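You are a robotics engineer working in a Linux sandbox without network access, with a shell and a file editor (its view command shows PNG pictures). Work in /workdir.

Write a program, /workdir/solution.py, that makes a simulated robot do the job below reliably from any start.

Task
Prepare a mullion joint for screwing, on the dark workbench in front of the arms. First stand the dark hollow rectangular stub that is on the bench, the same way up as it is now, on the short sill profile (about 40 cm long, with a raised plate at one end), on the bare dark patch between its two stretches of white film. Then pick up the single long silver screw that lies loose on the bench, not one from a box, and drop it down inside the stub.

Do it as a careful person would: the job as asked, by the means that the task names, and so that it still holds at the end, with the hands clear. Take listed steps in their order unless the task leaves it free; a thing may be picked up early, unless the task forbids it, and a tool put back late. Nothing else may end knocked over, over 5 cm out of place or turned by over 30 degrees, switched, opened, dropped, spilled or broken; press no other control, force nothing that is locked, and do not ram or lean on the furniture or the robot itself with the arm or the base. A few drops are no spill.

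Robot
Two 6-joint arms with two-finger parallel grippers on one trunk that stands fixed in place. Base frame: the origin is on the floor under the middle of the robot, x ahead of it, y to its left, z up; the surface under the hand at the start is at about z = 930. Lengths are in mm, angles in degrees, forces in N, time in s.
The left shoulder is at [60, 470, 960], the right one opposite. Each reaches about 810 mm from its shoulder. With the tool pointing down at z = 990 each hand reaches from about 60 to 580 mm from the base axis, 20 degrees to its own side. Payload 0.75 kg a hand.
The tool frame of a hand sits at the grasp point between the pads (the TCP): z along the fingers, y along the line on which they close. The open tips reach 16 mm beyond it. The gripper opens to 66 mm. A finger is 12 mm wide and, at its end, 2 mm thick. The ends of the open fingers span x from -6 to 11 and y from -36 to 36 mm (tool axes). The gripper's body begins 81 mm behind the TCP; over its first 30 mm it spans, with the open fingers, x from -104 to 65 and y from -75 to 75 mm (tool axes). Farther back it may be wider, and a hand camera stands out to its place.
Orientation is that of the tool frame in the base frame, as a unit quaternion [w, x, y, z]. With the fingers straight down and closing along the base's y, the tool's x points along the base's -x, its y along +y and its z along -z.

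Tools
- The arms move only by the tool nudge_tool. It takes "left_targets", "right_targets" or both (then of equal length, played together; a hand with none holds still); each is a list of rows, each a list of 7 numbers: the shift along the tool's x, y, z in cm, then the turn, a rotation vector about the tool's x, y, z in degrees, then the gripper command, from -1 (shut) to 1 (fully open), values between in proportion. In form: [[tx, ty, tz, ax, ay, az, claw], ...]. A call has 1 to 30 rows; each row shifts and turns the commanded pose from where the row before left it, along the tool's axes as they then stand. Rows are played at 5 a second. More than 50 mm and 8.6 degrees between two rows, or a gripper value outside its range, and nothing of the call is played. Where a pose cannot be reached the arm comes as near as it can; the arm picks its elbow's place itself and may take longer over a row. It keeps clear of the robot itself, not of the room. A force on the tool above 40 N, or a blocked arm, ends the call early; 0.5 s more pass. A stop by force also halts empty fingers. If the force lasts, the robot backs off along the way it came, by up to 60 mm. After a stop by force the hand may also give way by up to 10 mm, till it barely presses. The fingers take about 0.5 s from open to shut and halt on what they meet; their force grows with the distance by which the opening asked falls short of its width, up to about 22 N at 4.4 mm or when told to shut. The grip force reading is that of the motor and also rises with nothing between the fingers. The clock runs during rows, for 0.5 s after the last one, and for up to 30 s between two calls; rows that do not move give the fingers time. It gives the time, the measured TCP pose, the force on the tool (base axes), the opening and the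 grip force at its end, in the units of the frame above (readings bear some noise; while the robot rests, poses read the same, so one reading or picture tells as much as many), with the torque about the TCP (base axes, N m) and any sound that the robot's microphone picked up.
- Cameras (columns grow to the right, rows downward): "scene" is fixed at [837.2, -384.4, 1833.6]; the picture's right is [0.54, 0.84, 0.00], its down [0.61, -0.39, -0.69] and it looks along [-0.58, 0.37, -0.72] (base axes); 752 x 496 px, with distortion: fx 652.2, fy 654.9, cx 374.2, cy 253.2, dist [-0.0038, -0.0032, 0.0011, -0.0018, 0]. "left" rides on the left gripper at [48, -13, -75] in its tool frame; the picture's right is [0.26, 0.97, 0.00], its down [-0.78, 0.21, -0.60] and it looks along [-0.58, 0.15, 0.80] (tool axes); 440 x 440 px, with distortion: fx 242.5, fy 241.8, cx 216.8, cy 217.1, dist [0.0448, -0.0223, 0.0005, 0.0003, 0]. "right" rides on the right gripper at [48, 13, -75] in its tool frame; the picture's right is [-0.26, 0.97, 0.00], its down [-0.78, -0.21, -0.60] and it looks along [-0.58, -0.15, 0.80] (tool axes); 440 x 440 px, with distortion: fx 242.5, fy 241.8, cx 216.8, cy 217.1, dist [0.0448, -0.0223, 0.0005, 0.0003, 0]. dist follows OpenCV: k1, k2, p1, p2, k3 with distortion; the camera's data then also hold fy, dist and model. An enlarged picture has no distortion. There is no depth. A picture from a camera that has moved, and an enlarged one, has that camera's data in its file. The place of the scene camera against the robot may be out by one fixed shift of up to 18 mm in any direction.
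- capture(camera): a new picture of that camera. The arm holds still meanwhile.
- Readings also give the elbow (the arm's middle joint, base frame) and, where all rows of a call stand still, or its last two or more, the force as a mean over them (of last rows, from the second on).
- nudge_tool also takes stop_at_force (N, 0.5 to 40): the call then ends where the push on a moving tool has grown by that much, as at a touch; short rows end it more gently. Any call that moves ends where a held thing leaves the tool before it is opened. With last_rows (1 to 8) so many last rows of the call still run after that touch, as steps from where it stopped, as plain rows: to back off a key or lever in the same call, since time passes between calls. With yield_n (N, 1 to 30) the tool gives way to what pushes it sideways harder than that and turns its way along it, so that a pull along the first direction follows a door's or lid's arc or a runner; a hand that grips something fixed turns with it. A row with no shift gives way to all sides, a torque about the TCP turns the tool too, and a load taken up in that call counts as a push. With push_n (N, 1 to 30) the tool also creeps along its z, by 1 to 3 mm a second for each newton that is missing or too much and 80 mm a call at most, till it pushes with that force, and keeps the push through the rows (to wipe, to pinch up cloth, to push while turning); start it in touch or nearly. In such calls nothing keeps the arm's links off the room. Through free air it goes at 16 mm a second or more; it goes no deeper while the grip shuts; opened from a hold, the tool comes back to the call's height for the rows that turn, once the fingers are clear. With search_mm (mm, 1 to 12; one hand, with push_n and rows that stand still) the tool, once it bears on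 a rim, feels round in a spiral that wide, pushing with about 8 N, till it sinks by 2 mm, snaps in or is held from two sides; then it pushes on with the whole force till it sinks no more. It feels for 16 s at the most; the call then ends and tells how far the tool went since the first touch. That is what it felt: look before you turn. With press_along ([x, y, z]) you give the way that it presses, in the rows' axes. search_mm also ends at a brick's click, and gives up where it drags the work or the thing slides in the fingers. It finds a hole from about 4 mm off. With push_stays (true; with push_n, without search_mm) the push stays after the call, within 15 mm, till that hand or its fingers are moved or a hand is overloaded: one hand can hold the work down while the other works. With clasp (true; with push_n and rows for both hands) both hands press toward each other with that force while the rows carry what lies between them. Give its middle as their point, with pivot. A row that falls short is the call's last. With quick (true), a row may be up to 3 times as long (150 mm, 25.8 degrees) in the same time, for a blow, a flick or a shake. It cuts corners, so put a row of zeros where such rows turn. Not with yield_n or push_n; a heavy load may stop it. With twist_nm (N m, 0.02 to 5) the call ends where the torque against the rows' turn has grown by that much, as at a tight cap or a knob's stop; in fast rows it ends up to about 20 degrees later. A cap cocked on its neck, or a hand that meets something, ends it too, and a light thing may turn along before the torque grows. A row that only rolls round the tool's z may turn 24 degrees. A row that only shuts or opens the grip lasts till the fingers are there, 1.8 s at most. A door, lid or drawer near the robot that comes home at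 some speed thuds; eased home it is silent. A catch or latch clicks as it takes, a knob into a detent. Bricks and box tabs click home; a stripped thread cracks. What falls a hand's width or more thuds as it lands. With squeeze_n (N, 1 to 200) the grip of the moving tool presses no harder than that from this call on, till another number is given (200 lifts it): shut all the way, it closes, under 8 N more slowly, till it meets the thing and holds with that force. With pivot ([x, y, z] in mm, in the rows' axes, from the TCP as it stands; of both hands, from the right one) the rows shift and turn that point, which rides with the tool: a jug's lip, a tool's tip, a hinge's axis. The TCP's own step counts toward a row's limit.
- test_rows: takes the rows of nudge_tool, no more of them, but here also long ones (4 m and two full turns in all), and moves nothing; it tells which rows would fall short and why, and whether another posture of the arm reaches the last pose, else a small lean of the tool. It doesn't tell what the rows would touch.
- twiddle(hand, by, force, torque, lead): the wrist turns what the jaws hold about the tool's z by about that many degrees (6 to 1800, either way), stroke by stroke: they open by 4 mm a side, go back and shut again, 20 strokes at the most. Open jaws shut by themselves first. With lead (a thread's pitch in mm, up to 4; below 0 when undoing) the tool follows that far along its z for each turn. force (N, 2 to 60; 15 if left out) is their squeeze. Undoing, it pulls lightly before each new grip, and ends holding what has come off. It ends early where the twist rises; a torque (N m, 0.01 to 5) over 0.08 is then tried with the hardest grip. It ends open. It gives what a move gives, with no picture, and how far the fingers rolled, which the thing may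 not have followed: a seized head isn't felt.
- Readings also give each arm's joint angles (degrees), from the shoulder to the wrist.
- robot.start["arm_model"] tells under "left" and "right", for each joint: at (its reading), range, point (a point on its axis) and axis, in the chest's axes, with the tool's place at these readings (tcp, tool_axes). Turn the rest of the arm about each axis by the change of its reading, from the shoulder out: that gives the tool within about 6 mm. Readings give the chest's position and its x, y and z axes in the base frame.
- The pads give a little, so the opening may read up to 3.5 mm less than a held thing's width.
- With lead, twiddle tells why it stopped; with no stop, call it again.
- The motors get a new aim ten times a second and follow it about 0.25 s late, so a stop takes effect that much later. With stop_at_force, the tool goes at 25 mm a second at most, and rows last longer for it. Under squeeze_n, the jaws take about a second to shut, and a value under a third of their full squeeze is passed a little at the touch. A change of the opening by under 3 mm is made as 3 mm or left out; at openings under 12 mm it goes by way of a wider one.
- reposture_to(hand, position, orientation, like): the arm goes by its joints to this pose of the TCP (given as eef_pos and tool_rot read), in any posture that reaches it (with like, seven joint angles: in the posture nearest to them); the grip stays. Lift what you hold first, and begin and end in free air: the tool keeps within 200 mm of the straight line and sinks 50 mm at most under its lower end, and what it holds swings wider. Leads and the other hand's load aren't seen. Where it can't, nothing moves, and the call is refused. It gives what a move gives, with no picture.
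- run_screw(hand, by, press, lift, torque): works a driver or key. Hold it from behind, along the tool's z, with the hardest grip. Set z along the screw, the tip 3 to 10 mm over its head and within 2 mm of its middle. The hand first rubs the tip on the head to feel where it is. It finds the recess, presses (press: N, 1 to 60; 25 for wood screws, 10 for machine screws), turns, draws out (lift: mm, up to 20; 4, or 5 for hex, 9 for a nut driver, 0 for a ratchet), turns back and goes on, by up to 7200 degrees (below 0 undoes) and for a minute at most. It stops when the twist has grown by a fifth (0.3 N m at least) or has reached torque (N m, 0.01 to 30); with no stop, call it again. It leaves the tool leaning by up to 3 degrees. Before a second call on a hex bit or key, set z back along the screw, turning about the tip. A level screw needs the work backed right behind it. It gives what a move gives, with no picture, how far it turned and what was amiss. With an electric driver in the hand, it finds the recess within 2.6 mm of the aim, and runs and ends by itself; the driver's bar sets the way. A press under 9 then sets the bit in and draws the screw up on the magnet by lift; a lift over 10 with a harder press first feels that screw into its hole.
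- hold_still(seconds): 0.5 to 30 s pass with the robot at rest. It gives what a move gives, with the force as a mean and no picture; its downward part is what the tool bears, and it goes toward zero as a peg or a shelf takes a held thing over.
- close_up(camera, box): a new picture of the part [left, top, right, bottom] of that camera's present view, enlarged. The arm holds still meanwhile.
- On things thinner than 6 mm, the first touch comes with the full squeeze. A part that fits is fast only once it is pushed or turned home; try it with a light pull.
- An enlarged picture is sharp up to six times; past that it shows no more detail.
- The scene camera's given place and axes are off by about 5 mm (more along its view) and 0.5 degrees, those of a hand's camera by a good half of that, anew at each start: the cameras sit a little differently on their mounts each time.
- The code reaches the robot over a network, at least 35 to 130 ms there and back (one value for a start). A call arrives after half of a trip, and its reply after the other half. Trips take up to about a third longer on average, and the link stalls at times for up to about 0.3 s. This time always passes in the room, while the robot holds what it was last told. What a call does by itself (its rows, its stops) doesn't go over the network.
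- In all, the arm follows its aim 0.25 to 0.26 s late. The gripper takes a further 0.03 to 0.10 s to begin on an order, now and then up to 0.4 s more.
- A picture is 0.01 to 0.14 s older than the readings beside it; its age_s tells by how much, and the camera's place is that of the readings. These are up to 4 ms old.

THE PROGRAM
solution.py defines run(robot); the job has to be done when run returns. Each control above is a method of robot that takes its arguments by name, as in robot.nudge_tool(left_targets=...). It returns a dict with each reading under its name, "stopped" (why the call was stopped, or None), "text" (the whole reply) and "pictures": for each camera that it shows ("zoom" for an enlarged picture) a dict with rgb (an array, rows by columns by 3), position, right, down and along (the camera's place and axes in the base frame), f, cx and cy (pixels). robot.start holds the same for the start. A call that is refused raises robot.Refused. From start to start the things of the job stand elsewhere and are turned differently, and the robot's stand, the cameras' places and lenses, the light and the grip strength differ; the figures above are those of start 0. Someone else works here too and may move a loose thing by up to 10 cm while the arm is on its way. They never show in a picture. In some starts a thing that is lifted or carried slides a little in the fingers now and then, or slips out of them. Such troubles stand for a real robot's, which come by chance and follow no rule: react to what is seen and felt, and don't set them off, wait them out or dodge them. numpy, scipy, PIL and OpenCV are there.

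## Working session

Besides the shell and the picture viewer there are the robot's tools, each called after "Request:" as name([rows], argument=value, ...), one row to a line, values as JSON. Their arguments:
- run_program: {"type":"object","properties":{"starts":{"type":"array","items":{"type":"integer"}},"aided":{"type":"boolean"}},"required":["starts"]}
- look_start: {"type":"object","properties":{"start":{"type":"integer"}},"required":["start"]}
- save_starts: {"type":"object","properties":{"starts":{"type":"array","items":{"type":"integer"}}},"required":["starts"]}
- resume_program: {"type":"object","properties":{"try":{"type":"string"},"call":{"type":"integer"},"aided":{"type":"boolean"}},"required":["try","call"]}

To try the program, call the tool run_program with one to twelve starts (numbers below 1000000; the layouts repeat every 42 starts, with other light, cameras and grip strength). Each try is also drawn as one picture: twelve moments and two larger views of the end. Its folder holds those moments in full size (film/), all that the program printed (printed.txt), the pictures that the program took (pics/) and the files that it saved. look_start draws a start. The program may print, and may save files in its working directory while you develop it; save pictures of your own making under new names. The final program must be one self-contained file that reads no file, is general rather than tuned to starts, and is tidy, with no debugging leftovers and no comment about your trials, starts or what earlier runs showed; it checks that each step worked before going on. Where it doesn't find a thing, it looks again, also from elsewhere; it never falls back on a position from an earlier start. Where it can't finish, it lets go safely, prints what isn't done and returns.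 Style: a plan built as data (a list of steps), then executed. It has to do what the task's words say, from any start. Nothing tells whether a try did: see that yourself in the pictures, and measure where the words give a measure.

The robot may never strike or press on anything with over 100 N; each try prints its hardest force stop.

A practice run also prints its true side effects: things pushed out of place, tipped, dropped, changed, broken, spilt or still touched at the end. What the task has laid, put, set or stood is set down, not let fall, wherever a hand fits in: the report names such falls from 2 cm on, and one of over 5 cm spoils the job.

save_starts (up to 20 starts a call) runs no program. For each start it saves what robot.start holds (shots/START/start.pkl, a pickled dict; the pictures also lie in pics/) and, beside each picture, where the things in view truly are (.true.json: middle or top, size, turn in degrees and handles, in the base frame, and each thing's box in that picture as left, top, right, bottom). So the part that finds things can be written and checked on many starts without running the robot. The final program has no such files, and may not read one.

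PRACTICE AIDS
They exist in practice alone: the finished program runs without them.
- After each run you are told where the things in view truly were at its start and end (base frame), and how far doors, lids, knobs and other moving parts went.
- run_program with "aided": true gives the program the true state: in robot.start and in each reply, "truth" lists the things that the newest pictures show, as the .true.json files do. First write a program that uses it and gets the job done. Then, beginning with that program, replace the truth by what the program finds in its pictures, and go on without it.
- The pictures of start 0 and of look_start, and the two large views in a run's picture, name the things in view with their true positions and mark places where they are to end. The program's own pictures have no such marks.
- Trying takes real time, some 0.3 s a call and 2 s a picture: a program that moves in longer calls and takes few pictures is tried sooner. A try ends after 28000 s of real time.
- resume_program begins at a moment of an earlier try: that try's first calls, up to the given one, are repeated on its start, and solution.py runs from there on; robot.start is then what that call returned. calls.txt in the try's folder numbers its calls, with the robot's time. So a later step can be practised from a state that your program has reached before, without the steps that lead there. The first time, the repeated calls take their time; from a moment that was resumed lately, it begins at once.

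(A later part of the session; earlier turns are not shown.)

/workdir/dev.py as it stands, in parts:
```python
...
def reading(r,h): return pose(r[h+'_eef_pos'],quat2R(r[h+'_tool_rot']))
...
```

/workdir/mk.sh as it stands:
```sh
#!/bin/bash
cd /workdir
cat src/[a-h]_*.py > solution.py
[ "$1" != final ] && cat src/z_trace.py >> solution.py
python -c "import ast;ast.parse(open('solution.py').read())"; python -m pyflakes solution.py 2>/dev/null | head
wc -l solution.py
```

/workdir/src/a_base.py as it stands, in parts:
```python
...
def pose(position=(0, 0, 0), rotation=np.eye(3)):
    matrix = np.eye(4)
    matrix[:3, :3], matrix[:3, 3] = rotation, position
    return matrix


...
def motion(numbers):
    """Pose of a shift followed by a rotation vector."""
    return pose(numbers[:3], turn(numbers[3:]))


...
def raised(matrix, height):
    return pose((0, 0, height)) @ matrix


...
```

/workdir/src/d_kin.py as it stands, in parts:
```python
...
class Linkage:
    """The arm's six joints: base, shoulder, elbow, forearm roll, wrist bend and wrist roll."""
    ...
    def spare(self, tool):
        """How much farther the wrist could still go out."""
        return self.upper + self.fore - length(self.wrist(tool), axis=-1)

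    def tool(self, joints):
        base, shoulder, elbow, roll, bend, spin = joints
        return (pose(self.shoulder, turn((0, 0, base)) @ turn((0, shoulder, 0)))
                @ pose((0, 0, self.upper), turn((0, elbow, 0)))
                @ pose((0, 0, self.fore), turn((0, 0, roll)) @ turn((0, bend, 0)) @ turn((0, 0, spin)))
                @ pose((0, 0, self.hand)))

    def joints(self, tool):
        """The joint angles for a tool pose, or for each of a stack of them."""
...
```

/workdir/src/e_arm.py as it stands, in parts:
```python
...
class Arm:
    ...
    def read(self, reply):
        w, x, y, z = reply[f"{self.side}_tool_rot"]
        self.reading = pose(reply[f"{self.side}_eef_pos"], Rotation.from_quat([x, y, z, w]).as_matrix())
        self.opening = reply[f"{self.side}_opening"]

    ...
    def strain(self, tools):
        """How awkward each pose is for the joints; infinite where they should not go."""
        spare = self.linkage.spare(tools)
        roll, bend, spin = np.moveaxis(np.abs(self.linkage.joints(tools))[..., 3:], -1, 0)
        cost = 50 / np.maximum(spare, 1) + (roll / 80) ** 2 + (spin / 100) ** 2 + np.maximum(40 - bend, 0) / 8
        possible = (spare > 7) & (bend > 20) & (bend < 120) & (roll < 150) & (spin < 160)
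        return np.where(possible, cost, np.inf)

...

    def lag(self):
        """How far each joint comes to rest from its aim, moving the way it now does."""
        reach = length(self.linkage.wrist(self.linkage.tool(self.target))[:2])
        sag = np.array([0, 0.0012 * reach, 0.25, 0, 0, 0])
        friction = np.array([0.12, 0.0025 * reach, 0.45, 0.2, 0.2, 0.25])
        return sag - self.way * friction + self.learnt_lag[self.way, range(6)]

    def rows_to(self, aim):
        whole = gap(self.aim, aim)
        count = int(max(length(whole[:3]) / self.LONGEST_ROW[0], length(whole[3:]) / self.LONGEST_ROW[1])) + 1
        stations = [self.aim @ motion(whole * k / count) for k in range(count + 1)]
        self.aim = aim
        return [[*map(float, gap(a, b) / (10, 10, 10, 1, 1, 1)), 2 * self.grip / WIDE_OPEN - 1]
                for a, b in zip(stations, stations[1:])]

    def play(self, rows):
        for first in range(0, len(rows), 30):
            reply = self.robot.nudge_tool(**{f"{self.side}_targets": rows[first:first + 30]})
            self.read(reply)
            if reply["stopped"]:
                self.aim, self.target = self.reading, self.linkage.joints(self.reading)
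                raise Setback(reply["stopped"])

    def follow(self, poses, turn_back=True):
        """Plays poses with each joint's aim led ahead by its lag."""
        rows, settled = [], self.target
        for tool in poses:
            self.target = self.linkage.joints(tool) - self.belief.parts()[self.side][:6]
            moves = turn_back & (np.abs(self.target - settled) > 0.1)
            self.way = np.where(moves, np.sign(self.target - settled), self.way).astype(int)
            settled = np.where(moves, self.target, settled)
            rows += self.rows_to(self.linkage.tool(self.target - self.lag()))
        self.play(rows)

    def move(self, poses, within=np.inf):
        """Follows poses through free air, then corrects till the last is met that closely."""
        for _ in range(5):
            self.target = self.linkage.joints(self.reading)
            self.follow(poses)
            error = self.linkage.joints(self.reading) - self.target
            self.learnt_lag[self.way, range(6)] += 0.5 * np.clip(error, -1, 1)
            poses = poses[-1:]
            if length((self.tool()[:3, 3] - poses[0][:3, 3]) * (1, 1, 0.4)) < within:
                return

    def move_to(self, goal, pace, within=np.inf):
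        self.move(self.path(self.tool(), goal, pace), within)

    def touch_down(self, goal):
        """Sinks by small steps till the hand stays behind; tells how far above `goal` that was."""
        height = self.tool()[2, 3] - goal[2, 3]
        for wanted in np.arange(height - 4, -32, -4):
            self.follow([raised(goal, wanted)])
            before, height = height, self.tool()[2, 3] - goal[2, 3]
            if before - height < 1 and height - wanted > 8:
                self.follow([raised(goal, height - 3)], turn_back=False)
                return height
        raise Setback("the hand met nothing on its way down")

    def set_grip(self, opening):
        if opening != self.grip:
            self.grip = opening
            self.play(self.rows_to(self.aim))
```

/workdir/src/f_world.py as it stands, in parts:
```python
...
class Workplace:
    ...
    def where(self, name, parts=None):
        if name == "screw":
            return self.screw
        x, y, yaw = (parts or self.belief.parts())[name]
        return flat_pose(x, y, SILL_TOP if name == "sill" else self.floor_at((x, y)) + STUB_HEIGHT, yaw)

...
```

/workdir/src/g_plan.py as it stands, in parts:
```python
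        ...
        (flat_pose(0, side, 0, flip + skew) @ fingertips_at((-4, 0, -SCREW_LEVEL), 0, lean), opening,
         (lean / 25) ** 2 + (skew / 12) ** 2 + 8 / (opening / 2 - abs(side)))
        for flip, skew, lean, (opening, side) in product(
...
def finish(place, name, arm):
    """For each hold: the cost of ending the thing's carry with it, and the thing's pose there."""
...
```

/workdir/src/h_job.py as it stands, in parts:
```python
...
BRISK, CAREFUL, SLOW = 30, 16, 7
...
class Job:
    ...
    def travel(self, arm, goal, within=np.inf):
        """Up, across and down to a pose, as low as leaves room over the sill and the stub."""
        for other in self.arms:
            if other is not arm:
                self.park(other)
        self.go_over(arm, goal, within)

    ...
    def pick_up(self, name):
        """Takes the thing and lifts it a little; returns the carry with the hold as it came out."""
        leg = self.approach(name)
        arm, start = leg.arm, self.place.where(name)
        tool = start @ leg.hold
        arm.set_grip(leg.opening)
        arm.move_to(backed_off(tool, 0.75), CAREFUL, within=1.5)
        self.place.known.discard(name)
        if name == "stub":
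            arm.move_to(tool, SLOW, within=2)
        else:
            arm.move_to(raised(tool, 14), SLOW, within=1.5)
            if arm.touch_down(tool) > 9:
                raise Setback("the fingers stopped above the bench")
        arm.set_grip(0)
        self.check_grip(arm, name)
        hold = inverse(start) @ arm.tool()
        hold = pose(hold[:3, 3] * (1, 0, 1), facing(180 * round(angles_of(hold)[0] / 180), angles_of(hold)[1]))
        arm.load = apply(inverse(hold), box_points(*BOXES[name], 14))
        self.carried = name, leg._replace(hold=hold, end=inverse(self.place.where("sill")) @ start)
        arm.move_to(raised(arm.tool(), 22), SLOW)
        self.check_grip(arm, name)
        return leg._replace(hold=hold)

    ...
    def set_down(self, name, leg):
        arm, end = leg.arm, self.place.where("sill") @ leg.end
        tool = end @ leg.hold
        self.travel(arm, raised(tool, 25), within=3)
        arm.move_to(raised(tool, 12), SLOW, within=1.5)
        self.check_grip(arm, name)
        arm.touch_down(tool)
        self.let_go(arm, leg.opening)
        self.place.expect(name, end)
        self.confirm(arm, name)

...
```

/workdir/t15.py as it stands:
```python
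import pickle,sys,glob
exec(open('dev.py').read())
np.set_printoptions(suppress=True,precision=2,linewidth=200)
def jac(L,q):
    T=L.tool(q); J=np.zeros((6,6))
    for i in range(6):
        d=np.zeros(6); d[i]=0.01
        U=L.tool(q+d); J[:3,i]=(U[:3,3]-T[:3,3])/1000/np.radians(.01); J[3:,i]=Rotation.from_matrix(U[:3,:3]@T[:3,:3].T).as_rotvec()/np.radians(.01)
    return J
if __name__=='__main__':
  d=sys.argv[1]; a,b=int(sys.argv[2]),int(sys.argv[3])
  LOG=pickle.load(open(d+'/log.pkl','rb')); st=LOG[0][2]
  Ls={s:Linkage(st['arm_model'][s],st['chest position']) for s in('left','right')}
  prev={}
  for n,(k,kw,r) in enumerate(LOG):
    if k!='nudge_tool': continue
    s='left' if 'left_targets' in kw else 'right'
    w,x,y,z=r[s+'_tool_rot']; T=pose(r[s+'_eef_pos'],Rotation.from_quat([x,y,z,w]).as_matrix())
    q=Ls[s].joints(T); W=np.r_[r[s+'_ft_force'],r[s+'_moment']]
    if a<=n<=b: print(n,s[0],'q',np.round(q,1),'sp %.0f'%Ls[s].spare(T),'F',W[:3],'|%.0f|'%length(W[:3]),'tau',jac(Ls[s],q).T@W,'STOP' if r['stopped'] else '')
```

```bash
cd /workdir; cat > t16.py <<'EOF'
import pickle,sys,glob
exec(open('t15.py').read().split("if __name__")[0])
D=[]
for d in sorted(glob.glob('runs/01[1-9]_*')):
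  LOG=pickle.load(open(d+'/log.pkl','rb')); st=LOG[0][2]
  Ls={s:Linkage(st['arm_model'][s],st['chest position']) for s in('left','right')}
  aim={s:reading(st,s) for s in Ls}
  for n,(k,kw,r) in enumerate(LOG):
    if k!='nudge_tool': continue
    s='left' if 'left_targets' in kw else 'right'; Q=[Ls[s].joints(aim[s])]
    for row in kw[s+'_targets']: aim[s]=aim[s]@motion(np.array(row[:6])*(10,10,10,1,1,1)); Q.append(Ls[s].joints(aim[s]))
    T=reading(r,s)
    if r['stopped']: aim[s]=T; continue
    if len(Q)<6: continue
    Q=np.array(Q); v=np.diff(Q[-5:],axis=0); q=Ls[s].joints(T)
    if not all((np.abs(v[:,j])>0.15).all() and len(set(np.sign(v[:,j])))==1 for j in(1,2)): continue
    L=Ls[s]; el=L.upper*np.array([np.sin(np.radians(q[1]))*np.cos(np.radians(q[0])),np.sin(np.radians(q[1]))*np.sin(np.radians(q[0])),np.cos(np.radians(q[1]))])
    t=T[:3,3]-L.shoulder; u=np.array([np.cos(np.radians(q[0])),np.sin(np.radians(q[0])),0]); t2=np.array([t@u,t[2]]); e2=np.array([el@u,el[2]])
    h=abs(t2[0]*e2[1]-t2[1]*e2[0])/length(t2)
    D.append((d,n,s,q,np.sign(Q[-1]-Q[-4]),np.r_[r[s+'_ft_force'],r[s+'_moment']],jac(L,q),L.spare(T),h))
from scipy.optimize import least_squares
print(len(D),L.upper,L.fore,L.hand,L.shoulder)
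J=np.array([x[6] for x in D]); S=np.array([x[4] for x in D]); W=np.array([x[5] for x in D]); Q=np.array([x[3] for x in D])
tau=np.array([x[6][:3,:3].T@x[5][:3] for x in D])
for x,t in sorted(zip(D,tau),key=lambda a:a[0][8])[::2]: print(x[0][-2:],x[1],x[2][0],np.round(x[3][1:3]),x[4][:3],'h %.0f sp %.0f F %.0f'%(x[8],x[7],length(x[5][:3])),t)
EOF
python t16.py
```

```text
87 305.8702012292142 299.9729487803858 199.71572296642043 [ 60.  470.  960.1]
35 180 l [71. 13.] [-1.  1. -1.] h 97 sp 4 F 32 [-0.58  2.49  4.59]
35 135 l [70. 15.] [-1.  1. -1.] h 103 sp 5 F 34 [-0.86  2.61  5.08]
35 206 l [69. 16.] [-1.  1. -1.] h 105 sp 6 F 33 [-0.17  3.34  5.5 ]
35 63 l [61. 23.] [-1.  1. -1.] h 125 sp 13 F 11 [1.36 0.43 1.57]
35 97 l [57. 27.] [ 1. -1.  1.] h 136 sp 16 F 35 [ 0.24 -0.66 -5.23]
35 215 l [57. 27.] [ 1. -1.  1.] h 138 sp 17 F 31 [ 0.78  0.67 -3.83]
35 192 l [57. 28.] [ 1. -1.  1.] h 141 sp 18 F 36 [ 1.67 -0.32 -5.19]
35 166 l [57. 29.] [ 1. -1.  1.] h 141 sp 19 F 35 [ 1.64 -1.15 -5.63]
35 200 l [53. 29.] [1. 1. 1.] h 146 sp 19 F 22 [-1.17  0.64  3.59]
29 107 r [48. 32.] [ 1.  1. -1.] h 156 sp 24 F 29 [-2.3   1.59  5.42]
11 156 r [43. 43.] [ 1. -1. -1.] h 168 sp 42 F 9 [-1.12  4.81  3.4 ]
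11 95 r [44. 43.] [ 1. -1. -1.] h 169 sp 43 F 10 [-1.17  4.98  3.72]
11 115 r [43. 45.] [ 1. -1. -1.] h 172 sp 46 F 10 [-1.43  4.98  3.83]
11 53 r [41. 46.] [ 1. -1. -1.] h 174 sp 48 F 11 [-1.78  4.8   3.8 ]
11 177 r [48. 48.] [ 1. -1. -1.] h 179 sp 53 F 10 [-0.99  5.72  4.11]
11 93 r [48. 49.] [ 1. -1. -1.] h 181 sp 55 F 10 [-1.13  5.38  3.92]
11 133 r [48. 50.] [ 1. -1. -1.] h 183 sp 56 F 11 [-1.49  5.66  4.28]
25 40 l [54. 42.] [-1.  1. -1.] h 184 sp 40 F 24 [-0.96  1.2   5.23]
11 72 r [46. 51.] [ 1. -1. -1.] h 185 sp 58 F 10 [-1.62  5.22  4.03]
23 20 l [39. 36.] [ 1.  1. -1.] h 186 sp 30 F 27 [0.9  2.08 6.01]
t2 100 l [45. 49.] [1. 1. 1.] h 192 sp 55 F 9 [-0.82 -4.18 -3.76]
25 49 l [35. 44.] [ 1. -1.  1.] h 197 sp 45 F 28 [-1.95 -0.34 -5.63]
23 38 l [48. 48.] [1. 1. 1.] h 202 sp 51 F 7 [-0.98 -3.25 -2.6 ]
23 21 l [40. 44.] [-1. -1.  1.] h 206 sp 44 F 30 [-0.66 -1.74 -7.12]
29 7 r [34. 45.] [-1. -1.  1.] h 209 sp 46 F 29 [-0.38 -2.49 -7.44]
29 23 r [30. 62.] [ 1. -1. -1.] h 216 sp 86 F 8 [-0.25  4.51  2.96]
35 8 r [32. 49.] [-1. -1.  1.] h 217 sp 55 F 30 [-0.03 -2.27 -7.81]
25 54 l [35. 59.] [1. 1. 1.] h 224 sp 78 F 9 [-0.97 -3.89 -3.59]
t2 8 l [25. 54.] [ 0. -1.  1.] h 226 sp 65 F 25 [-0.1 -1.2 -6.4]
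29 70 r [41. 57.] [1. 1. 1.] h 229 sp 73 F 7 [-0.42 -3.5  -2.78]
23 7 l [24. 57.] [-1. -1.  1.] h 231 sp 73 F 24 [-0.08 -0.87 -5.93]
29 95 r [40. 58.] [1. 1. 1.] h 231 sp 75 F 7 [-0.39 -3.26 -2.71]
11 24 r [26. 58.] [ 1. -1.  1.] h 233 sp 77 F 25 [-0.37 -2.26 -7.17]
35 14 r [23. 58.] [ 1. -1.  1.] h 238 sp 77 F 26 [-0.1  -1.44 -6.92]
11 14 r [23. 58.] [ 0. -1.  1.] h 238 sp 77 F 24 [-0.44 -2.   -6.77]
29 13 r [32. 73.] [-1.  1.  1.] h 239 sp 120 F 6 [ 0.2  -2.87 -2.5 ]
35 24 r [24. 63.] [-1. -1.  1.] h 242 sp 89 F 25 [ 0.07 -1.01 -6.62]
35 11 l [20. 62.] [ 1. -1.  1.] h 245 sp 86 F 21 [-0.53 -1.45 -6.07]
t2 76 r [-8. 78.] [-1. -1.  1.] h 256 sp 136 F 16 [ 0.07  0.   -4.1 ]
35 99 l [-8. 78.] [ 1. -1.  1.] h 258 sp 134 F 15 [-0.24  0.28 -3.69]
35 142 l [-9. 78.] [ 1. -1.  1.] h 259 sp 136 F 14 [-0.12  0.25 -3.43]
t2 50 r [30. 73.] [-1.  1.  1.] h 265 sp 119 F 7 [ 0.33 -3.11 -2.97]
25 17 l [ 13. 103.] [1. 1. 1.] h 299 sp 228 F 7 [-0.76 -2.78 -2.85]
t2 18 l [ 11. 109.] [1. 1. 1.] h 301 sp 254 F 6 [ 0.16 -2.8  -2.7 ]
```

```bash
cd /workdir; awk '$1>=81 && $1<=96' runs/012_start35/trace.txt | cut -c1-150 | grep -v -E 'record|truth  stub'; python t15.py runs/012_start35 84 95;  echo; awk '$1>=19 && $1<=27 || $1>=76&&$1<=80 || $1>=34&&$1<=42' runs/012_start29/trace.txt | cut -c1-150 | grep -v -E 'record|sight|truth screw'; python t15.py runs/012_start29 74 80
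```

```text
 81 141.2       truth screw [519.0, -131.0, 934.0] -81.0 tilt 0
 81 141.2     sight left rim seen 1.00 agr 0.98 n 169
 81 141.2     sight left film seen 0.32 agr 0.91 n 63
 81 141.2 PICK_UP screw
 81 141.2   leg screw left cost 28.9 [11.1 7.9 12.5 | -156.0 50.0 0.0] 18 None
 81 141.2 SURVEY
 82 145.2     moved l 14 [492.5 -92.5 1017.7 | -59.2 50.2 0.5] err [-0.7 -0.9  4.2] op 66.0 F [ 25. -28.   5.]
 82 145.2 CONFIRM screw
 83 145.2       truth screw [519.0, -131.0, 934.0] -81.0 tilt 0
 83 145.2     sight left film seen 0.46 agr 0.98 n 97
 84 145.2     screws left [('0.99', '[517.0 -128.9 933.5 y100.5]'), ('0.99', '[517.1 -128.6 933.5 y100.4]')]
 84 145.2   leg screw left cost 30.6 [11.1 7.9 12.5 | -156.0 50.0 0.0] 18 None
 85 146.9     grip 18 -> 18.0 [492.8 -91.8 1017.1 | -59.2 50.3 0.6]
 86 147.9     moved l 2 [498.3 -101.3 997.2 | -56.0 50.0 1.0] err [2.5 1.6 0.6] op 18.0 F [-21.  26.  -6.]
 87 148.7     moved l 1 [496.8 -103.6 997.4 | -55.6 50.0 0.1] err [ 0.9 -0.8  0.8] op 18.0 F [-0. -2.  2.]
 88 150.6     moved l 6 [506.4 -120.0 960.6 | -55.2 49.8 0.0] err [-0.8 -0.6  0.6] op 18.0 F [-19.  26.  -4.]
 89 151.4     moved l 1 [507.7 -120.3 954.0 | -55.6 49.8 0.4] err [ 0.5 -0.9 -2.6] op 18.0 F [ 13. -15.  -5.]
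 90 152.2     moved l 1 [507.8 -120.4 952.7 | -55.6 49.9 0.7] err [ 0.6 -0.9  0.1] op 18.0 F [ 24. -30.   2.]
 91 153.0     moved l 1 [507.6 -120.6 952.4 | -55.8 50.3 0.6] err [ 0.4 -1.2  3.8] op 18.0 F [ 24. -29.   2.]
 92 153.8     moved l 1 [507.6 -120.8 952.3 | -56.0 50.6 0.9] err [ 0.4 -1.4  7.7] op 18.0 F [ 23. -29.   2.]
 93 154.6     moved l 1 [507.6 -121.0 952.1 | -56.1 50.9 0.9] err [ 0.4 -1.6 11.5] op 18.0 F [ 23. -28.   4.]
 94 155.6     moved l 1 [506.6 -120.0 959.8 | -56.1 50.7 0.8] err [-0.6 -0.5 10.7] op 18.0 F [-1.  1. -4.]
 94 155.6   touched at 6.1
 95 156.6     grip 0 -> 0.0 [506.8 -120.5 959.7 | -55.9 50.8 0.7]
 95 156.6 RECOVER
 95 156.6 LET_GO
 96 157.6     grip 12.0 -> 12.1 [506.8 -120.5 959.8 | -55.9 50.8 0.7]
85 l q [-50.2  56.7  29.5 -11.5  42.3  13.1] sp 20 F [ 23.2 -28.1   5.1] |37| tau [ 0.78 -0.83 -5.65 -0.23 -4.92 -0.11] 
86 l q [-51.4  60.6  25.9  -6.1  41.9   6.3] sp 15 F [-20.9  26.2  -6.2] |34| tau [-0.42  2.61  6.    0.    4.78 -0.04] 
87 l q [-51.4  61.   25.1  -6.8  42.3   6.5] sp 14 F [-0.3 -1.9  2.2] |3| tau [-0.99 -1.67 -1.27 -0.13 -0.62  0.07] 
88 l q [-51.7  70.3  13.9  -6.1  44.3   5.5] sp 4 F [-19.4  25.5  -4.1] |32| tau [-0.07  2.34  4.46  0.    4.22 -0.03] 
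89 l q [-51.7  70.7  14.5  -6.   43.4   5.7] sp 5 F [ 13.  -14.7  -4.8] |20| tau [ 1.1   3.47  0.1   0.22 -1.86 -0.01] 
90 l q [-51.8  70.3  15.5  -5.6  42.5   5.5] sp 6 F [ 24.1 -29.5   1.6] |38| tau [ 0.99 -0.76 -4.22  0.22 -4.6   0.07] 
91 l q [-51.7  69.8  16.8  -6.   41.5   5.9] sp 6 F [ 23.5 -29.2   2.3] |38| tau [ 0.78 -1.27 -4.57  0.14 -4.58  0.05] 
92 l q [-51.8  69.4  17.8  -5.9  40.5   6. ] sp 7 F [ 22.8 -29.3   2.5] |37| tau [ 0.34 -1.45 -4.73  0.09 -4.56  0.07] 
93 l q [-51.8  69.1  18.5  -6.1  39.8   6.2] sp 8 F [ 22.9 -28.    4.2] |36| tau [ 0.99 -2.73 -5.48  0.17 -4.7   0.07] 
94 l q [-51.8  68.8  17.6  -6.1  41.3   6.1] sp 7 F [-1.3  1.1 -3.7] |4| tau [-0.3   2.76  1.89  0.02  0.82  0.03] 
95 l q [-51.8  68.9  17.5  -6.1  41.1   6. ] sp 7 F [ 6.9 -9.  -1.3] |11| tau [ 0.08  0.85 -0.77  0.13 -1.38  0.09] 

 19  27.0     grip 0 -> 53.4 [417.9 -48.1 958.3 | 0.5 55.3 0.1]
 20  28.4     moved r 4 [419.7 -47.1 980.0 | 0.8 55.6 -0.1] err [ 1.7  1.  -0.4] op 53.4 F [  0.   1. -11.]
 20  28.4 SET_DOWN stub
 21  30.4 STOPPED stopped in row 7 (right hand): the held thing left the tool; the commanded pose is now the measured one
 21  30.4 RECOVER
 21  30.4 LET_GO
 22  31.4     grip 12.0 -> 12.0 [435.5 -44.3 1026.7 | 1.8 55.8 -0.5]
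 23  34.2     moved r 11 [405.7 -49.3 1105.1 | -0.3 56.9 1.4] err [-0.9 -4.4 13.8] op 12.0 F [ 1.  1. -8.]
 24  35.4     grip 66.0 -> 66.0 [405.3 -49.4 1106.5 | -0.1 57.1 1.3]
 25  35.4       truth  stub [409.0, -44.0, 955.0] -2.0 tilt 0
 25  35.4 PICK_UP stub
 25  35.4   leg stub right cost 15.0 [-20.0 0.0 -22.0 | 0.0 55.0 0.0] 66.0 [-5.0 0.0 50.0 y-80.0]
 25  35.4 SURVEY
 26  39.3     moved r 9 [362.5 -46.3 1034.6 | -2.4 55.7 1.4] err [-1.3 -1.  11.6] op 66.0 F [-0.  2.  5.]
 26  39.3 CONFIRM stub
 27  39.3       truth  stub [409.0, -44.0, 955.0] -2.0 tilt 0
 27  39.3   leg stub right cost 15.1 [-20.0 0.0 -22.0 | 0.0 55.0 0.0] 66.0 [-5.0 0.0 50.0 y-80.0]
 27  39.3     grip 66.0 -> 66.0 [362.8 -46.4 1034.6 | -2.5 55.7 1.4]
 34  52.8     moved r 20 [637.5 -52.6 1019.5 | 9.5 54.5 0.4] err [ 0.9 -1.5 -6.8] op 53.4 F [-25. -24.  -7.]
 35  53.6     moved r 1 [638.2 -52.2 1022.1 | 9.5 54.7 0.4] err [ 1.6 -1.1 -4.1] op 53.4 F [-24. -23.  -8.]
 36  54.8 STOPPED stopped in row 2 (right hand): the force on the tool passed its limit at 40 N (the readings are from after the stop); the commanded 
 36  54.8 RECOVER
 36  54.8 SET_DOWN stub
 37  56.1 STOPPED stopped in row 4 (right hand): the force on the tool passed its limit at 40 N (the readings are from after the stop); the commanded 
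 37  56.1 LET_GO
 38  57.1     grip 65.4 -> 65.5 [623.8 -53.2 1013.1 | 8.9 54.2 0.1]
 39  59.9     moved r 11 [602.6 -58.7 1075.0 | 9.3 54.4 -0.0] err [ 6.7 -1.  -3.6] op 65.5 F [ 3.  1. -8.]
 40  60.7     grip 66.0 -> 65.5 [602.1 -58.6 1075.6 | 9.4 54.5 0.1]
 41  60.7       truth  stub [637.0, -45.0, 1000.0] 10.0 tilt 0
 41  60.7 PICK_UP stub
 41  60.7   leg stub right cost 15.7 [-20.0 0.0 -22.0 | 0.0 55.0 0.0] 66.0 [-5.0 0.0 50.0 y-80.0]
 41  60.7 SURVEY
 42  63.3     moved r 3 [595.1 -54.2 1067.1 | 10.1 55.0 0.4] err [ 1.3  1.8 -1. ] op 65.5 F [26. 25.  6.]
 42  63.3 CONFIRM stub
 76 101.2     moved r 1 [538.8 -244.5 947.5 | 84.1 20.4 -0.2] err [ 0.5 -0.1  7.1] op 29.1 F [11.  1. 20.]
 77 102.0     moved r 1 [539.0 -244.5 947.6 | 84.2 20.4 -0.6] err [ 0.7 -0.1 11.2] op 29.4 F [ 8. -2. 22.]
 78 102.8     moved r 1 [538.3 -244.5 947.6 | 84.1 20.4 -0.4] err [ 0.  -0.1  3. ] op 28.3 F [-10.  -4.   5.]
 78 102.8   touched at -0.2
 79 103.6 STOPPED stopped in row 1 (right hand): the force on the tool passed its limit at 40 N (the readings are from after the stop); the commanded 
 79 103.6 RECOVER
 79 103.6 LET_GO
 80 104.6     grip 16.8 -> 16.8 [536.2 -244.0 948.0 | 84.1 20.1 -0.1]
74 r q [ 18.2  41.2  59.1  20.9  72.6 -68.3] sp 79 F [1.7 0.1 7.2] |7| tau [-0.22 -3.36 -2.28  0.31 -0.05  0.02] 
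75 r q [ 18.   41.1  59.3  21.3  72.3 -68.4] sp 79 F [12.8  1.9 16.6] |21| tau [-1.83 -8.17 -7.77  0.78 -2.26  0.04] 
76 r q [ 18.   41.   59.5  21.5  72.  -68.6] sp 80 F [10.7  0.9 19.8] |23| tau [-1.75 -9.72 -8.15  0.92 -1.76  0.01] 
77 r q [ 18.   40.9  59.8  21.4  71.6 -68.7] sp 81 F [ 8.2 -1.8 22.2] |24| tau [ -2.48 -10.86  -8.1    0.68  -1.16   0.04] 
78 r q [ 18.   40.8  59.9  21.5  71.7 -68.7] sp 81 F [-10.3  -4.4   4.7] |12| tau [ 0.23 -2.48  1.04 -0.11  1.94 -0.04] 
79 r q [ 18.2  40.7  60.   21.3  71.9 -68.5] sp 81 F [1.6 0.8 1. ] |2| tau [-0.03 -0.68 -0.89 -0.04 -0.52 -0.04] STOP
80 r q [ 18.2  40.7  59.9  21.2  72.1 -68.4] sp 81 F [-5.8 -1.5 -1.4] |6| tau [ 0.53  0.44  1.55 -0.25  0.86 -0.07] 
```

View /workdir/runs/012_start35/film.png

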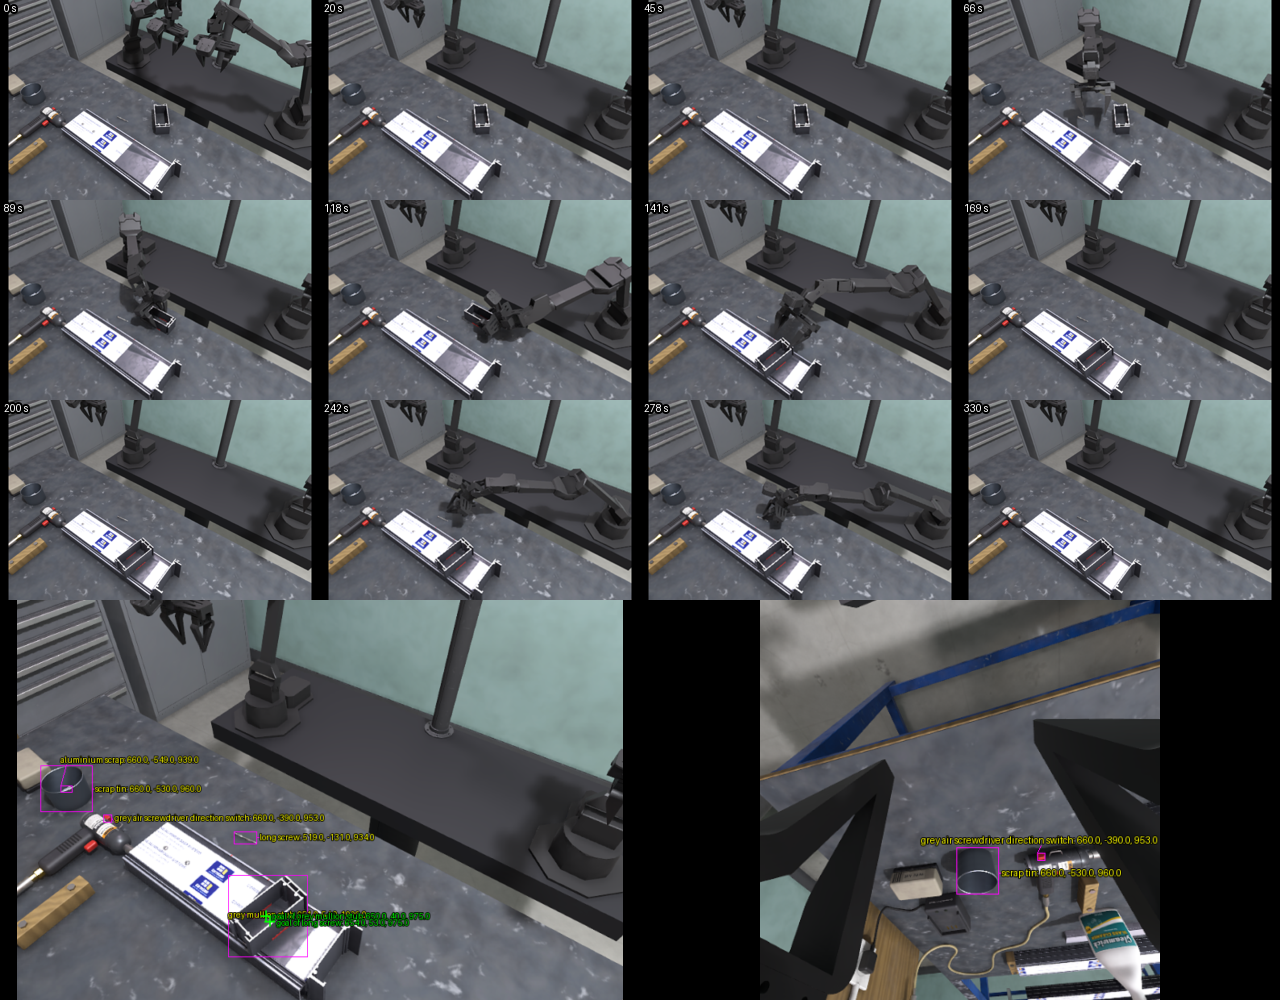

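```bash
cd /workdir; python - <<'EOF'
import re
def sub(f,a,b):
    s=open(f).read(); assert s.count(a)==1,(f,a,s.count(a)); open(f,'w').write(s.replace(a,b))
sub('src/d_kin.py','''    def tool(self, joints):
        base,''','''    def stretched(self, tool):
        """Whether the upper arm points nearly at the hand."""
        x, y, z = np.moveaxis(tool[..., :3, 3] - self.shoulder, -1, 0)
        return np.degrees(np.arctan2(np.hypot(x, y), z)) - self.joints(tool)[..., 1] < 39

    def never_sinking(self, tools):
        """Joint angles along the poses, raised so that shoulder and elbow only ever turn upward."""
        joints, tools = self.joints(tools), tools.copy()
        joints[:, 1:3] = np.minimum.accumulate(joints[:, 1:3])
        tools[:, :3, 3] += [self.wrist(self.tool(angles)) for angles in joints] - self.wrist(tools)
        return self.joints(tools)

    def tool(self, joints):
        base,''')
sub('src/e_arm.py','''    def lag(self):''','''    def over_the_top(self, poses):
        """The path with its far part reshaped: shoulder and elbow turn up together, then down together.

        Where they turn against each other in a stretched arm, their friction reads as a blow.
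        """
        poses = np.array([self.tool(), *poses])
        far = np.flatnonzero(self.linkage.stretched(poses))
        if not len(far):
            return poses[1:]
        first, last = max(far[0] - 1, 0), min(far[-1] + 1, len(poses) - 1)
        top = first + np.argmin(self.linkage.joints(poses[first:last + 1])[:, 2])
        keys = [*self.linkage.never_sinking(poses[[*range(first, top), top, top]]),
                *self.linkage.never_sinking(poses[[*range(last, top, -1), top, top]])[::-1]]
        arc = [self.linkage.tool(joints) for a, b in zip(keys, keys[1:])
               for joints in np.linspace(a, b, 2 + int(np.abs((b - a)[1:3] / (1.2, 2.4)).max()))[1:]]
        return [*poses[1:first + 1], *arc, *poses[last + 1:]]

    def above(self, tool, height):
        """The pose that far over another; for a stretched arm, on the swing of its shoulder."""
        wrist = self.linkage.wrist(tool)
        slant = -0.8 * self.linkage.stretched(tool) * wrist[2] * wrist[:2] / length(wrist[:2]) ** 2
        return pose(height * np.r_[slant, 1]) @ tool

    def lag(self):''')
sub('src/e_arm.py','''            moves = turn_back & (np.abs(self.target - settled) > 0.1)
            self.way = np.where(moves, np.sign(self.target - settled), self.way).astype(int)
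''','''            step = self.target - settled
            if self.linkage.stretched(tool):
                step[1:3] = step[1] + step[2] / 2
            moves = turn_back & (np.abs(step) > 0.1)
            self.way = np.where(moves, np.sign(step), self.way).astype(int)
''')
sub('src/e_arm.py','''            self.follow(poses)
            error = self.linkage.joints(self.reading) - self.target
            self.learnt_lag[self.way, range(6)] += 0.5 * np.clip(error, -1, 1)
''','''            self.follow(self.over_the_top(poses))
            error = np.clip(self.linkage.joints(self.reading) - self.target, -1.5, 1.5)
            self.learnt_lag += 0.3 * error
            self.learnt_lag[self.way, range(6)] += 0.3 * error
''')
sub('src/e_arm.py','self.follow([raised(goal, wanted)])','self.follow([self.above(goal, wanted)])')
sub('src/e_arm.py','self.follow([raised(goal, height - 3)], turn_back=False)','self.follow([self.above(goal, height - 2)], turn_back=False)')
sub('src/e_arm.py','''            self.grip = opening
            self.play(self.rows_to(self.aim))''','''            self.grip = opening
            try:
                self.play(self.rows_to(self.aim))
            except Setback:
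                # A stop halts the fingers and eases the hand, after which they can finish.
                self.play(self.rows_to(self.aim))''')
sub('src/e_arm.py','cost = 50 / np.maximum(spare, 1) + (roll / 80) ** 2 + (spin / 100) ** 2 + np.maximum(40 - bend, 0) / 8',
'''tight = 22 / np.maximum(spare, 1)
        cost = 2 * tight + tight ** 2 + (roll / 80) ** 2 + (spin / 100) ** 2 + np.maximum(40 - bend, 0) / 8''')
sub('src/g_plan.py','(lean / 25) ** 2 + (skew / 12) ** 2 + 8','(lean / 20) ** 2 + (skew / 12) ** 2 + 8')
sub('src/h_job.py','arm.move_to(raised(tool, 14), SLOW, within=1.5)','arm.move_to(arm.above(tool, 14), SLOW, within=1.5)')
sub('src/h_job.py','arm.move_to(raised(arm.tool(), 22), SLOW)','arm.move_to(arm.above(arm.tool(), 22), SLOW)')
sub('src/h_job.py','self.travel(arm, raised(tool, 25), within=3)','self.travel(arm, arm.above(tool, 25), within=3)')
sub('src/h_job.py','arm.move_to(raised(tool, 12), SLOW, within=1.5)','arm.move_to(arm.above(tool, 12), SLOW, within=1.5)')
EOF
./mk.sh; cat t14.py; python t14.py 0 42
```

```text
1324 solution.py
from dev import *
import sys
class Fake: pass
def truth(s): return {x['name']:x for x in json.load(open(f'shots/{s}/pics/000_scene.true.json'))['things']}
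def show(W,name,leg):
    T=W.where(name)@leg.hold; a=leg.arm
    s='%s c%.0f lean %.0f off %s op %d q%s sp %.0f'%(a.side[0],leg.cost,angles_of(T)[1],np.round(leg.hold[:3,3]).astype(int),leg.opening,np.round(a.linkage.joints(T)[3:]).astype(int),a.linkage.spare(backed_off(T)))
    if leg.end is not None:
        E=leg.end@leg.hold
        s+=' -> %s y%.0f q%s sp %.0f'%(np.round(leg.end[:2,3]).astype(int),angles_of(E)[0],np.round(a.linkage.joints(E)[3:]).astype(int),a.linkage.spare(backed_off(E)))
    return s
for s in range(int(sys.argv[1]),int(sys.argv[2])):
    r=Fake(); r.start=pickle.load(open(f'shots/{s}/start.pkl','rb')); W=Workplace(r); g=truth(s); t0=time.time()
    st=g['grey mullion stub']; si=g['sill profile top']['top']; sc=g['long screw']
    W.belief.forget('sill',(si[0],si[1]+21.5,90)); W.belief.forget('stub',(*st['centre'][:2],st['yaw'])); W.screw=flat_pose(*sc['centre'][:2],933.5,sc['yaw']); W.known={'sill','stub','screw'}
    out=[]
    for name in('stub','screw'):
        for k in range(3):
            try: leg=next_leg(W,name)
            except Setback as e: out.append(str(e)); break
            leg=leg._replace(end=None if leg.end is None else W.where('sill')@leg.end)
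            out.append(name[:2]+' '+show(W,name,leg))
            if name=='stub':
                W.belief.forget('stub',(*leg.end[:2,3],yaw_of(leg.end)))
                if leg.end[2,3]>1000: break
            elif leg.end is None:
                c=effort(W,leg.arm,W.where('stub'),DROPS); T=W.where('stub')@DROPS.poses[c.argmin()]; out[-1]+=' drop c%.0f lean %.0f tipz %.0f'%(c.min(),angles_of(T)[1],apply(T,[(7,0,16.5)])[0,2]-1025); break
            else: W.screw=leg.end
    print(s,'%.1fs'%(time.time()-t0),'\n     '.join(out))
0 0.2s st l c5 lean 20 off [  0   0 -22] op 66 q[-15  53  45] sp 169 -> [550 256] y-0 q[ 10  68 -29] sp 50
     sc l c9 lean 20 off [-3  0 14] op 28 q[-13  65  42] sp 54 drop c5 lean 20 tipz -28
1 0.2s st l c5 lean 20 off [  0   0 -22] op 66 q[ 17  54 -52] sp 199 -> [550 256] y0 q[ 10  68 -29] sp 50
     sc l c8 lean 20 off [ 3  0 14] op 28 q[-18  70  63] sp 53 drop c5 lean 20 tipz -28
2 0.5s st l c11 lean 40 off [-10   0 -22] op 66 q[ 34  27 -49] sp 232 -> [550  56] y-10 q[ 28  58 -46] sp 31
     sc r c26 lean 10 off [ 0  0 14] op 28 q[-5 65 29] sp 97 -> [345 -38] y90 q[  6  72 -37] sp 55
     sc l c12 lean 20 off [ 3  0 14] op 28 q[-12  67  36] sp 35 drop c9 lean 50 tipz -8
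3 0.2s st l c7 lean 35 off [  0   0 -22] op 66 q[-36  68  86] sp 80 -> [600 206] y-0 q[ 21  57 -39] sp 47
     sc l c19 lean 40 off [-8  4 14] op 28 q[ 37  67 -69] sp 21 drop c7 lean 40 tipz -8
4 0.2s st l c10 lean 45 off [  0   0 -22] op 66 q[ 34  30 -48] sp 128 -> [550  56] y-5 q[ 36  57 -56] sp 32
     sc l c19 lean 40 off [-9  0 14] op 28 q[ 2 51 -2] sp 15 drop c9 lean 50 tipz -8
5 0.2s st l c6 lean 20 off [  0   0 -22] op 66 q[  20   76 -102] sp 104 -> [550 256] y-0 q[ 10  68 -29] sp 50
     sc l c8 lean 20 off [-3  0 14] op 28 q[ 10  63 -30] sp 49 drop c5 lean 20 tipz -28
6 0.2s st l c5 lean 30 off [  0   0 -22] op 66 q[ 16  43 -31] sp 137 -> [550 206] y0 q[ 19  59 -40] sp 64
     sc l c12 lean 30 off [ 6  0 14] op 28 q[-25  66  59] sp 33 drop c6 lean 20 tipz -28
7 0.2s st l c6 lean 30 off [  0   0 -22] op 66 q[-23  39  43] sp 250 -> [550 156] y0 q[ 20  64 -44] sp 38
     sc l c15 lean 40 off [-9  2 14] op 28 q[ 36  59 -63] sp 40 drop c7 lean 40 tipz -8
8 0.2s st l c5 lean 20 off [  0   0 -22] op 66 q[ 21  65 -84] sp 166 -> [550 306] y0 q[  8  65 -23] sp 68
     sc l c8 lean 20 off [ 3  0 14] op 28 q[-9 58 25] sp 81 drop c4 lean 20 tipz -28
9 0.2s st l c9 lean 45 off [  0   0 -22] op 66 q[ 50  59 -94] sp 129 -> [550  56] y-5 q[ 36  57 -56] sp 32
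     sc l c17 lean 40 off [-9  2 14] op 28 q[  9  46 -14] sp 30 drop c9 lean 50 tipz -8
10 0.5s st l c10 lean 50 off [  0   0 -22] op 66 q[-49  90 106] sp 33 -> [650 156] y-5 q[ 33  44 -45] sp 45
     sc r c31 lean 30 off [ 6 -1 14] op 28 q[  8  50 -16] sp 61 -> [445  12] y78 q[ 18  57 -39] sp 45
     sc l c14 lean 30 off [-6  0 14] op 28 q[-25  62  55] sp 44 drop c9 lean 50 tipz -8
11 0.5s st l c15 lean 55 off [ 10   0 -22] op 66 q[  61   67 -107] sp 122 -> [600   6] y-15 q[ 38  46 -49] sp 25
     sc r c36 lean 20 off [-3  3 14] op 18 q[ 19  67 -66] sp 75 -> [395 -38] y90 q[ 15  64 -47] sp 62
     sc l c18 lean 30 off [ 6  0 14] op 28 q[-22  59  47] sp 44 drop c13 lean 50 tipz -8
12 0.2s st l c6 lean 25 off [  0   0 -22] op 66 q[ 27  62 -81] sp 151 -> [550 206] y0 q[ 15  66 -37] sp 47
     sc l c14 lean 30 off [ 6  1 14] op 28 q[-29  74  76] sp 29 drop c6 lean 20 tipz -28
13 0.2s st l c5 lean 25 off [  0   0 -22] op 66 q[-17  53  42] sp 112 -> [550 256] y-0 q[ 13  61 -32] sp 68
     sc l c8 lean 20 off [-3  0 14] op 28 q[ 13  63 -40] sp 59 drop c5 lean 20 tipz -28
14 0.2s st l c9 lean 45 off [  0   0 -22] op 66 q[-48  56  85] sp 101 -> [600 106] y-5 q[ 32  53 -48] sp 34
     sc l c19 lean 40 off [ 9  2 14] op 28 q[-9 50 14] sp 18 drop c9 lean 50 tipz -8
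15 0.4s st l c10 lean 45 off [ 10   0 -22] op 66 q[ 45  31 -64] sp 169 -> [650 156] y-5 q[ 27  49 -40] sp 36
     sc l c21 lean 50 off [12  3 12] op 28 q[-41  47  58] sp 37 drop c9 lean 50 tipz -8
16 0.2s st l c5 lean 20 off [  0   0 -22] op 66 q[ 19  56 -61] sp 200 -> [550 256] y-0 q[ 10  68 -29] sp 50
     sc l c9 lean 20 off [ 3  0 14] op 18 q[-6 62 18] sp 49 drop c5 lean 20 tipz -28
17 0.2s st l c4 lean 25 off [  0   0 -22] op 66 q[ 0 43  1] sp 171 -> [550 256] y-0 q[ 13  61 -32] sp 69
     sc l c10 lean 20 off [ 3  0 14] op 18 q[-11  67  33] sp 33 drop c5 lean 20 tipz -28
18 0.4s st l c9 lean 45 off [  0   0 -22] op 66 q[ 52  35 -77] sp 198 -> [600 106] y-5 q[ 32  53 -48] sp 34
     sc r c28 lean 30 off [-6  0 14] op 28 q[-1 43  2] sp 100 -> [395  12] y90 q[ 23  57 -51] sp 62
     sc l c12 lean 20 off [ 3  0 14] op 28 q[-14  67  45] sp 43 drop c9 lean 50 tipz -8
19 0.5s st l c15 lean 55 off [-10   0 -22] op 66 q[-59  70 102] sp 89 -> [600   6] y-15 q[ 38  46 -49] sp 25
     sc r c34 lean 10 off [ 0  0 14] op 28 q[ 10  80 -87] sp 47 -> [395 -88] y120 q[ 10  79 -77] sp 44
     sc l c18 lean 30 off [-6  0 14] op 28 q[-1 56  1] sp 28 drop c13 lean 50 tipz -8
20 0.4s st l c9 lean 45 off [  0   0 -22] op 66 q[-48  73 104] sp 110 -> [600 106] y-5 q[ 32  53 -48] sp 34
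     sc l c21 lean 50 off [-12  -3  12] op 28 q[-25  35  33] sp 44 drop c9 lean 50 tipz -8
21 0.2s st l c5 lean 20 off [  0   0 -22] op 66 q[-19  61  65] sp 136 -> [550 256] y0 q[ 10  68 -29] sp 50
     sc l c9 lean 20 off [ 3  0 14] op 28 q[ 17  73 -58] sp 29 drop c5 lean 20 tipz -28
22 0.2s st l c6 lean 30 off [  0   0 -22] op 66 q[-12  37  23] sp 195 -> [550 156] y0 q[ 20  64 -44] sp 38
     sc l c12 lean 30 off [-6  0 14] op 28 q[ 11  57 -22] sp 28 drop c7 lean 40 tipz -8
23 0.2s st l c12 lean 15 off [  0   0 -12] op 66 q[  12   86 -128] sp 80 -> [550 256] y0 q[  7  77 -27] sp 27
     sc l c12 lean 30 off [-6  1 14] op 28 q[ 30  76 -83] sp 34 drop c5 lean 20 tipz -28
24 0.2s st l c6 lean 20 off [  0   0 -22] op 66 q[-21  73  92] sp 105 -> [550 256] y-0 q[ 10  68 -29] sp 50
     sc l c13 lean 20 off [ 3  1 14] op 28 q[-20  83  86] sp 20 drop c5 lean 20 tipz -28
25 0.2s st l c6 lean 30 off [  0   0 -22] op 66 q[ 31  49 -69] sp 198 -> [550 156] y-0 q[ 20  64 -44] sp 38
     sc l c16 lean 40 off [ 9  2 14] op 18 q[-22  47  36] sp 44 drop c7 lean 40 tipz -8
26 0.1s st l c6 lean 25 off [  0   0 -22] op 66 q[-4 42  9] sp 179 -> [600 256] y-0 q[ 11  67 -28] sp 31
     sc l c10 lean 20 off [ 3  0 14] op 28 q[-2 64  7] sp 34 drop c6 lean 40 tipz -8
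27 0.5s st l c10 lean 50 off [  0   0 -22] op 66 q[-51  80 101] sp 53 -> [550  56] y-5 q[ 43  52 -63] sp 47
     sc r c27 lean 20 off [-3  0 14] op 28 q[-4 53 10] sp 112 -> [345  12] y90 q[ 13  64 -39] sp 54
     sc l c12 lean 20 off [ 3  0 14] op 28 q[-13  62  41] sp 71 drop c9 lean 50 tipz -8
28 0.4s st l c9 lean 45 off [  0   0 -22] op 66 q[-37  48  57] sp 56 -> [550  56] y-5 q[ 36  57 -56] sp 32
     sc l c23 lean 50 off [-12   3  12] op 28 q[ 11  38 -15] sp 25 drop c9 lean 50 tipz -8
29 0.3s st r c16 lean 55 off [-20   0 -22] op 66 q[-63  56  99] sp 121 -> [650 -44] y15 q[-34  43  43] sp 26
     sc r c22 lean 10 off [ 0  0 14] op 28 q[  9  79 -63] sp 33 drop c18 lean 50 tipz -8
30 0.5s st l c9 lean 45 off [  0   0 -22] op 66 q[-45  81 110] sp 90 -> [550  56] y-5 q[ 36  57 -56] sp 32
     sc r c32 lean 30 off [ 6 -4 14] op 18 q[ 27  52 -59] sp 113 -> [345  62] y78 q[ 12  50 -25] sp 67
     sc l c11 lean 10 off [ 0  0 14] op 28 q[-6 70 39] sp 71 drop c9 lean 50 tipz -8
31 0.4s st l c9 lean 45 off [  0   0 -22] op 66 q[-47  71  91] sp 58 -> [600 106] y-5 q[ 32  53 -48] sp 34
     sc r c27 lean 20 off [ 3  0 14] op 28 q[  5  57 -15] sp 80 -> [395 -39] y90 q[ 15  65 -48] sp 60
     sc l c13 lean 30 off [-6  0 14] op 28 q[-22  59  47] sp 44 drop c9 lean 50 tipz -8
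32 0.1s st l c9 lean 45 off [  0   0 -22] op 66 q[ 48  62 -87] sp 81 -> [600 106] y-5 q[ 32  53 -48] sp 34
     sc l c16 lean 40 off [-9  0 14] op 28 q[ 5 46 -7] sp 31 drop c9 lean 50 tipz -8
33 0.4s st l c14 lean 55 off [ 10   0 -22] op 66 q[-64  53  98] sp 128 -> [650  56] y-15 q[ 32  42 -41] sp 26
     sc r c40 lean 40 off [ 9  0 14] op 28 q[-40  76  87] sp 27 -> [445  12] y90 q[ 36  54 -64] sp 61
     sc l c19 lean 30 off [-6  0 14] op 28 q[-25  62  55] sp 44 drop c14 lean 50 tipz -8
34 0.3s st r c16 lean 55 off [-20   0 -22] op 66 q[-74  47 111] sp 247 -> [650 -44] y15 q[-34  43  43] sp 26
     sc r c20 lean 10 off [ 0  0 14] op 28 q[-9 75 66] sp 56 drop c18 lean 50 tipz -8
35 0.5s st r c28 lean 35 off [  0   0 -22] op 66 q[-12  44  20] sp 70 -> [445  12] y90 q[ 28  61 -56] sp 37
     st l c14 lean 55 off [ 10   0 -22] op 66 q[-63  48  90] sp 110 -> [650  56] y-15 q[ 32  42 -41] sp 26
     sc r c37 lean 30 off [ 6 -1 14] op 28 q[ 28  66 -69] sp 52 -> [445  12] y78 q[ 18  57 -39] sp 45
     sc l c19 lean 30 off [-6  0 14] op 28 q[-25  62  55] sp 44 drop c14 lean 50 tipz -8
36 0.2s st l c7 lean 20 off [  0   0 -22] op 66 q[  15   88 -135] sp 89 -> [550 256] y0 q[ 10  68 -29] sp 50
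     sc l c7 lean 10 off [ 0  0 14] op 28 q[ 0 72  1] sp 43 drop c5 lean 20 tipz -28
37 0.2s st l c6 lean 30 off [  0   0 -22] op 66 q[-30  51  68] sp 175 -> [550 156] y-0 q[ 20  64 -44] sp 38
     sc l c14 lean 40 off [ 9 -2 14] op 28 q[ 34  55 -58] sp 44 drop c7 lean 40 tipz -8
38 0.5s st l c9 lean 45 off [  0   0 -22] op 66 q[-53  49  90] sp 172 -> [600 106] y-5 q[ 32  53 -48] sp 34
     sc l c24 lean 50 off [11  5 12] op 28 q[-35  43  48] sp 33 drop c9 lean 50 tipz -8
39 0.5s st l c27 lean 20 off [  0   0 -22] op 66 q[ 0 56  0] sp 89 -> [445 112] y-0 q[ 16  66 -54] sp 67
     st l c14 lean 55 off [ 10   0 -22] op 66 q[  68   50 -102] sp 166 -> [650  56] y-15 q[ 32  42 -41] sp 27
     sc r c42 lean 30 off [-6  6 14] op 18 q[ 29  70 -74] sp 43 -> [445 -38] y96 q[ 28  64 -65] sp 52
     sc l c18 lean 30 off [ 6  0 14] op 28 q[-5 54 11] sp 39 drop c14 lean 50 tipz -8
40 0.2s st l c4 lean 25 off [  0   0 -22] op 66 q[-3 40  6] sp 229 -> [550 256] y-0 q[ 13  61 -32] sp 69
     sc l c8 lean 10 off [ 0  0 14] op 28 q[  7  75 -41] sp 38 drop c5 lean 20 tipz -28
41 0.4s st l c6 lean 30 off [  0   0 -22] op 66 q[-24  48  50] sp 127 -> [550 156] y0 q[ 20  64 -44] sp 38
     sc l c23 lean 50 off [-11   5  12] op 28 q[ 51  72 -86] sp 25 drop c7 lean 40 tipz -8
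```

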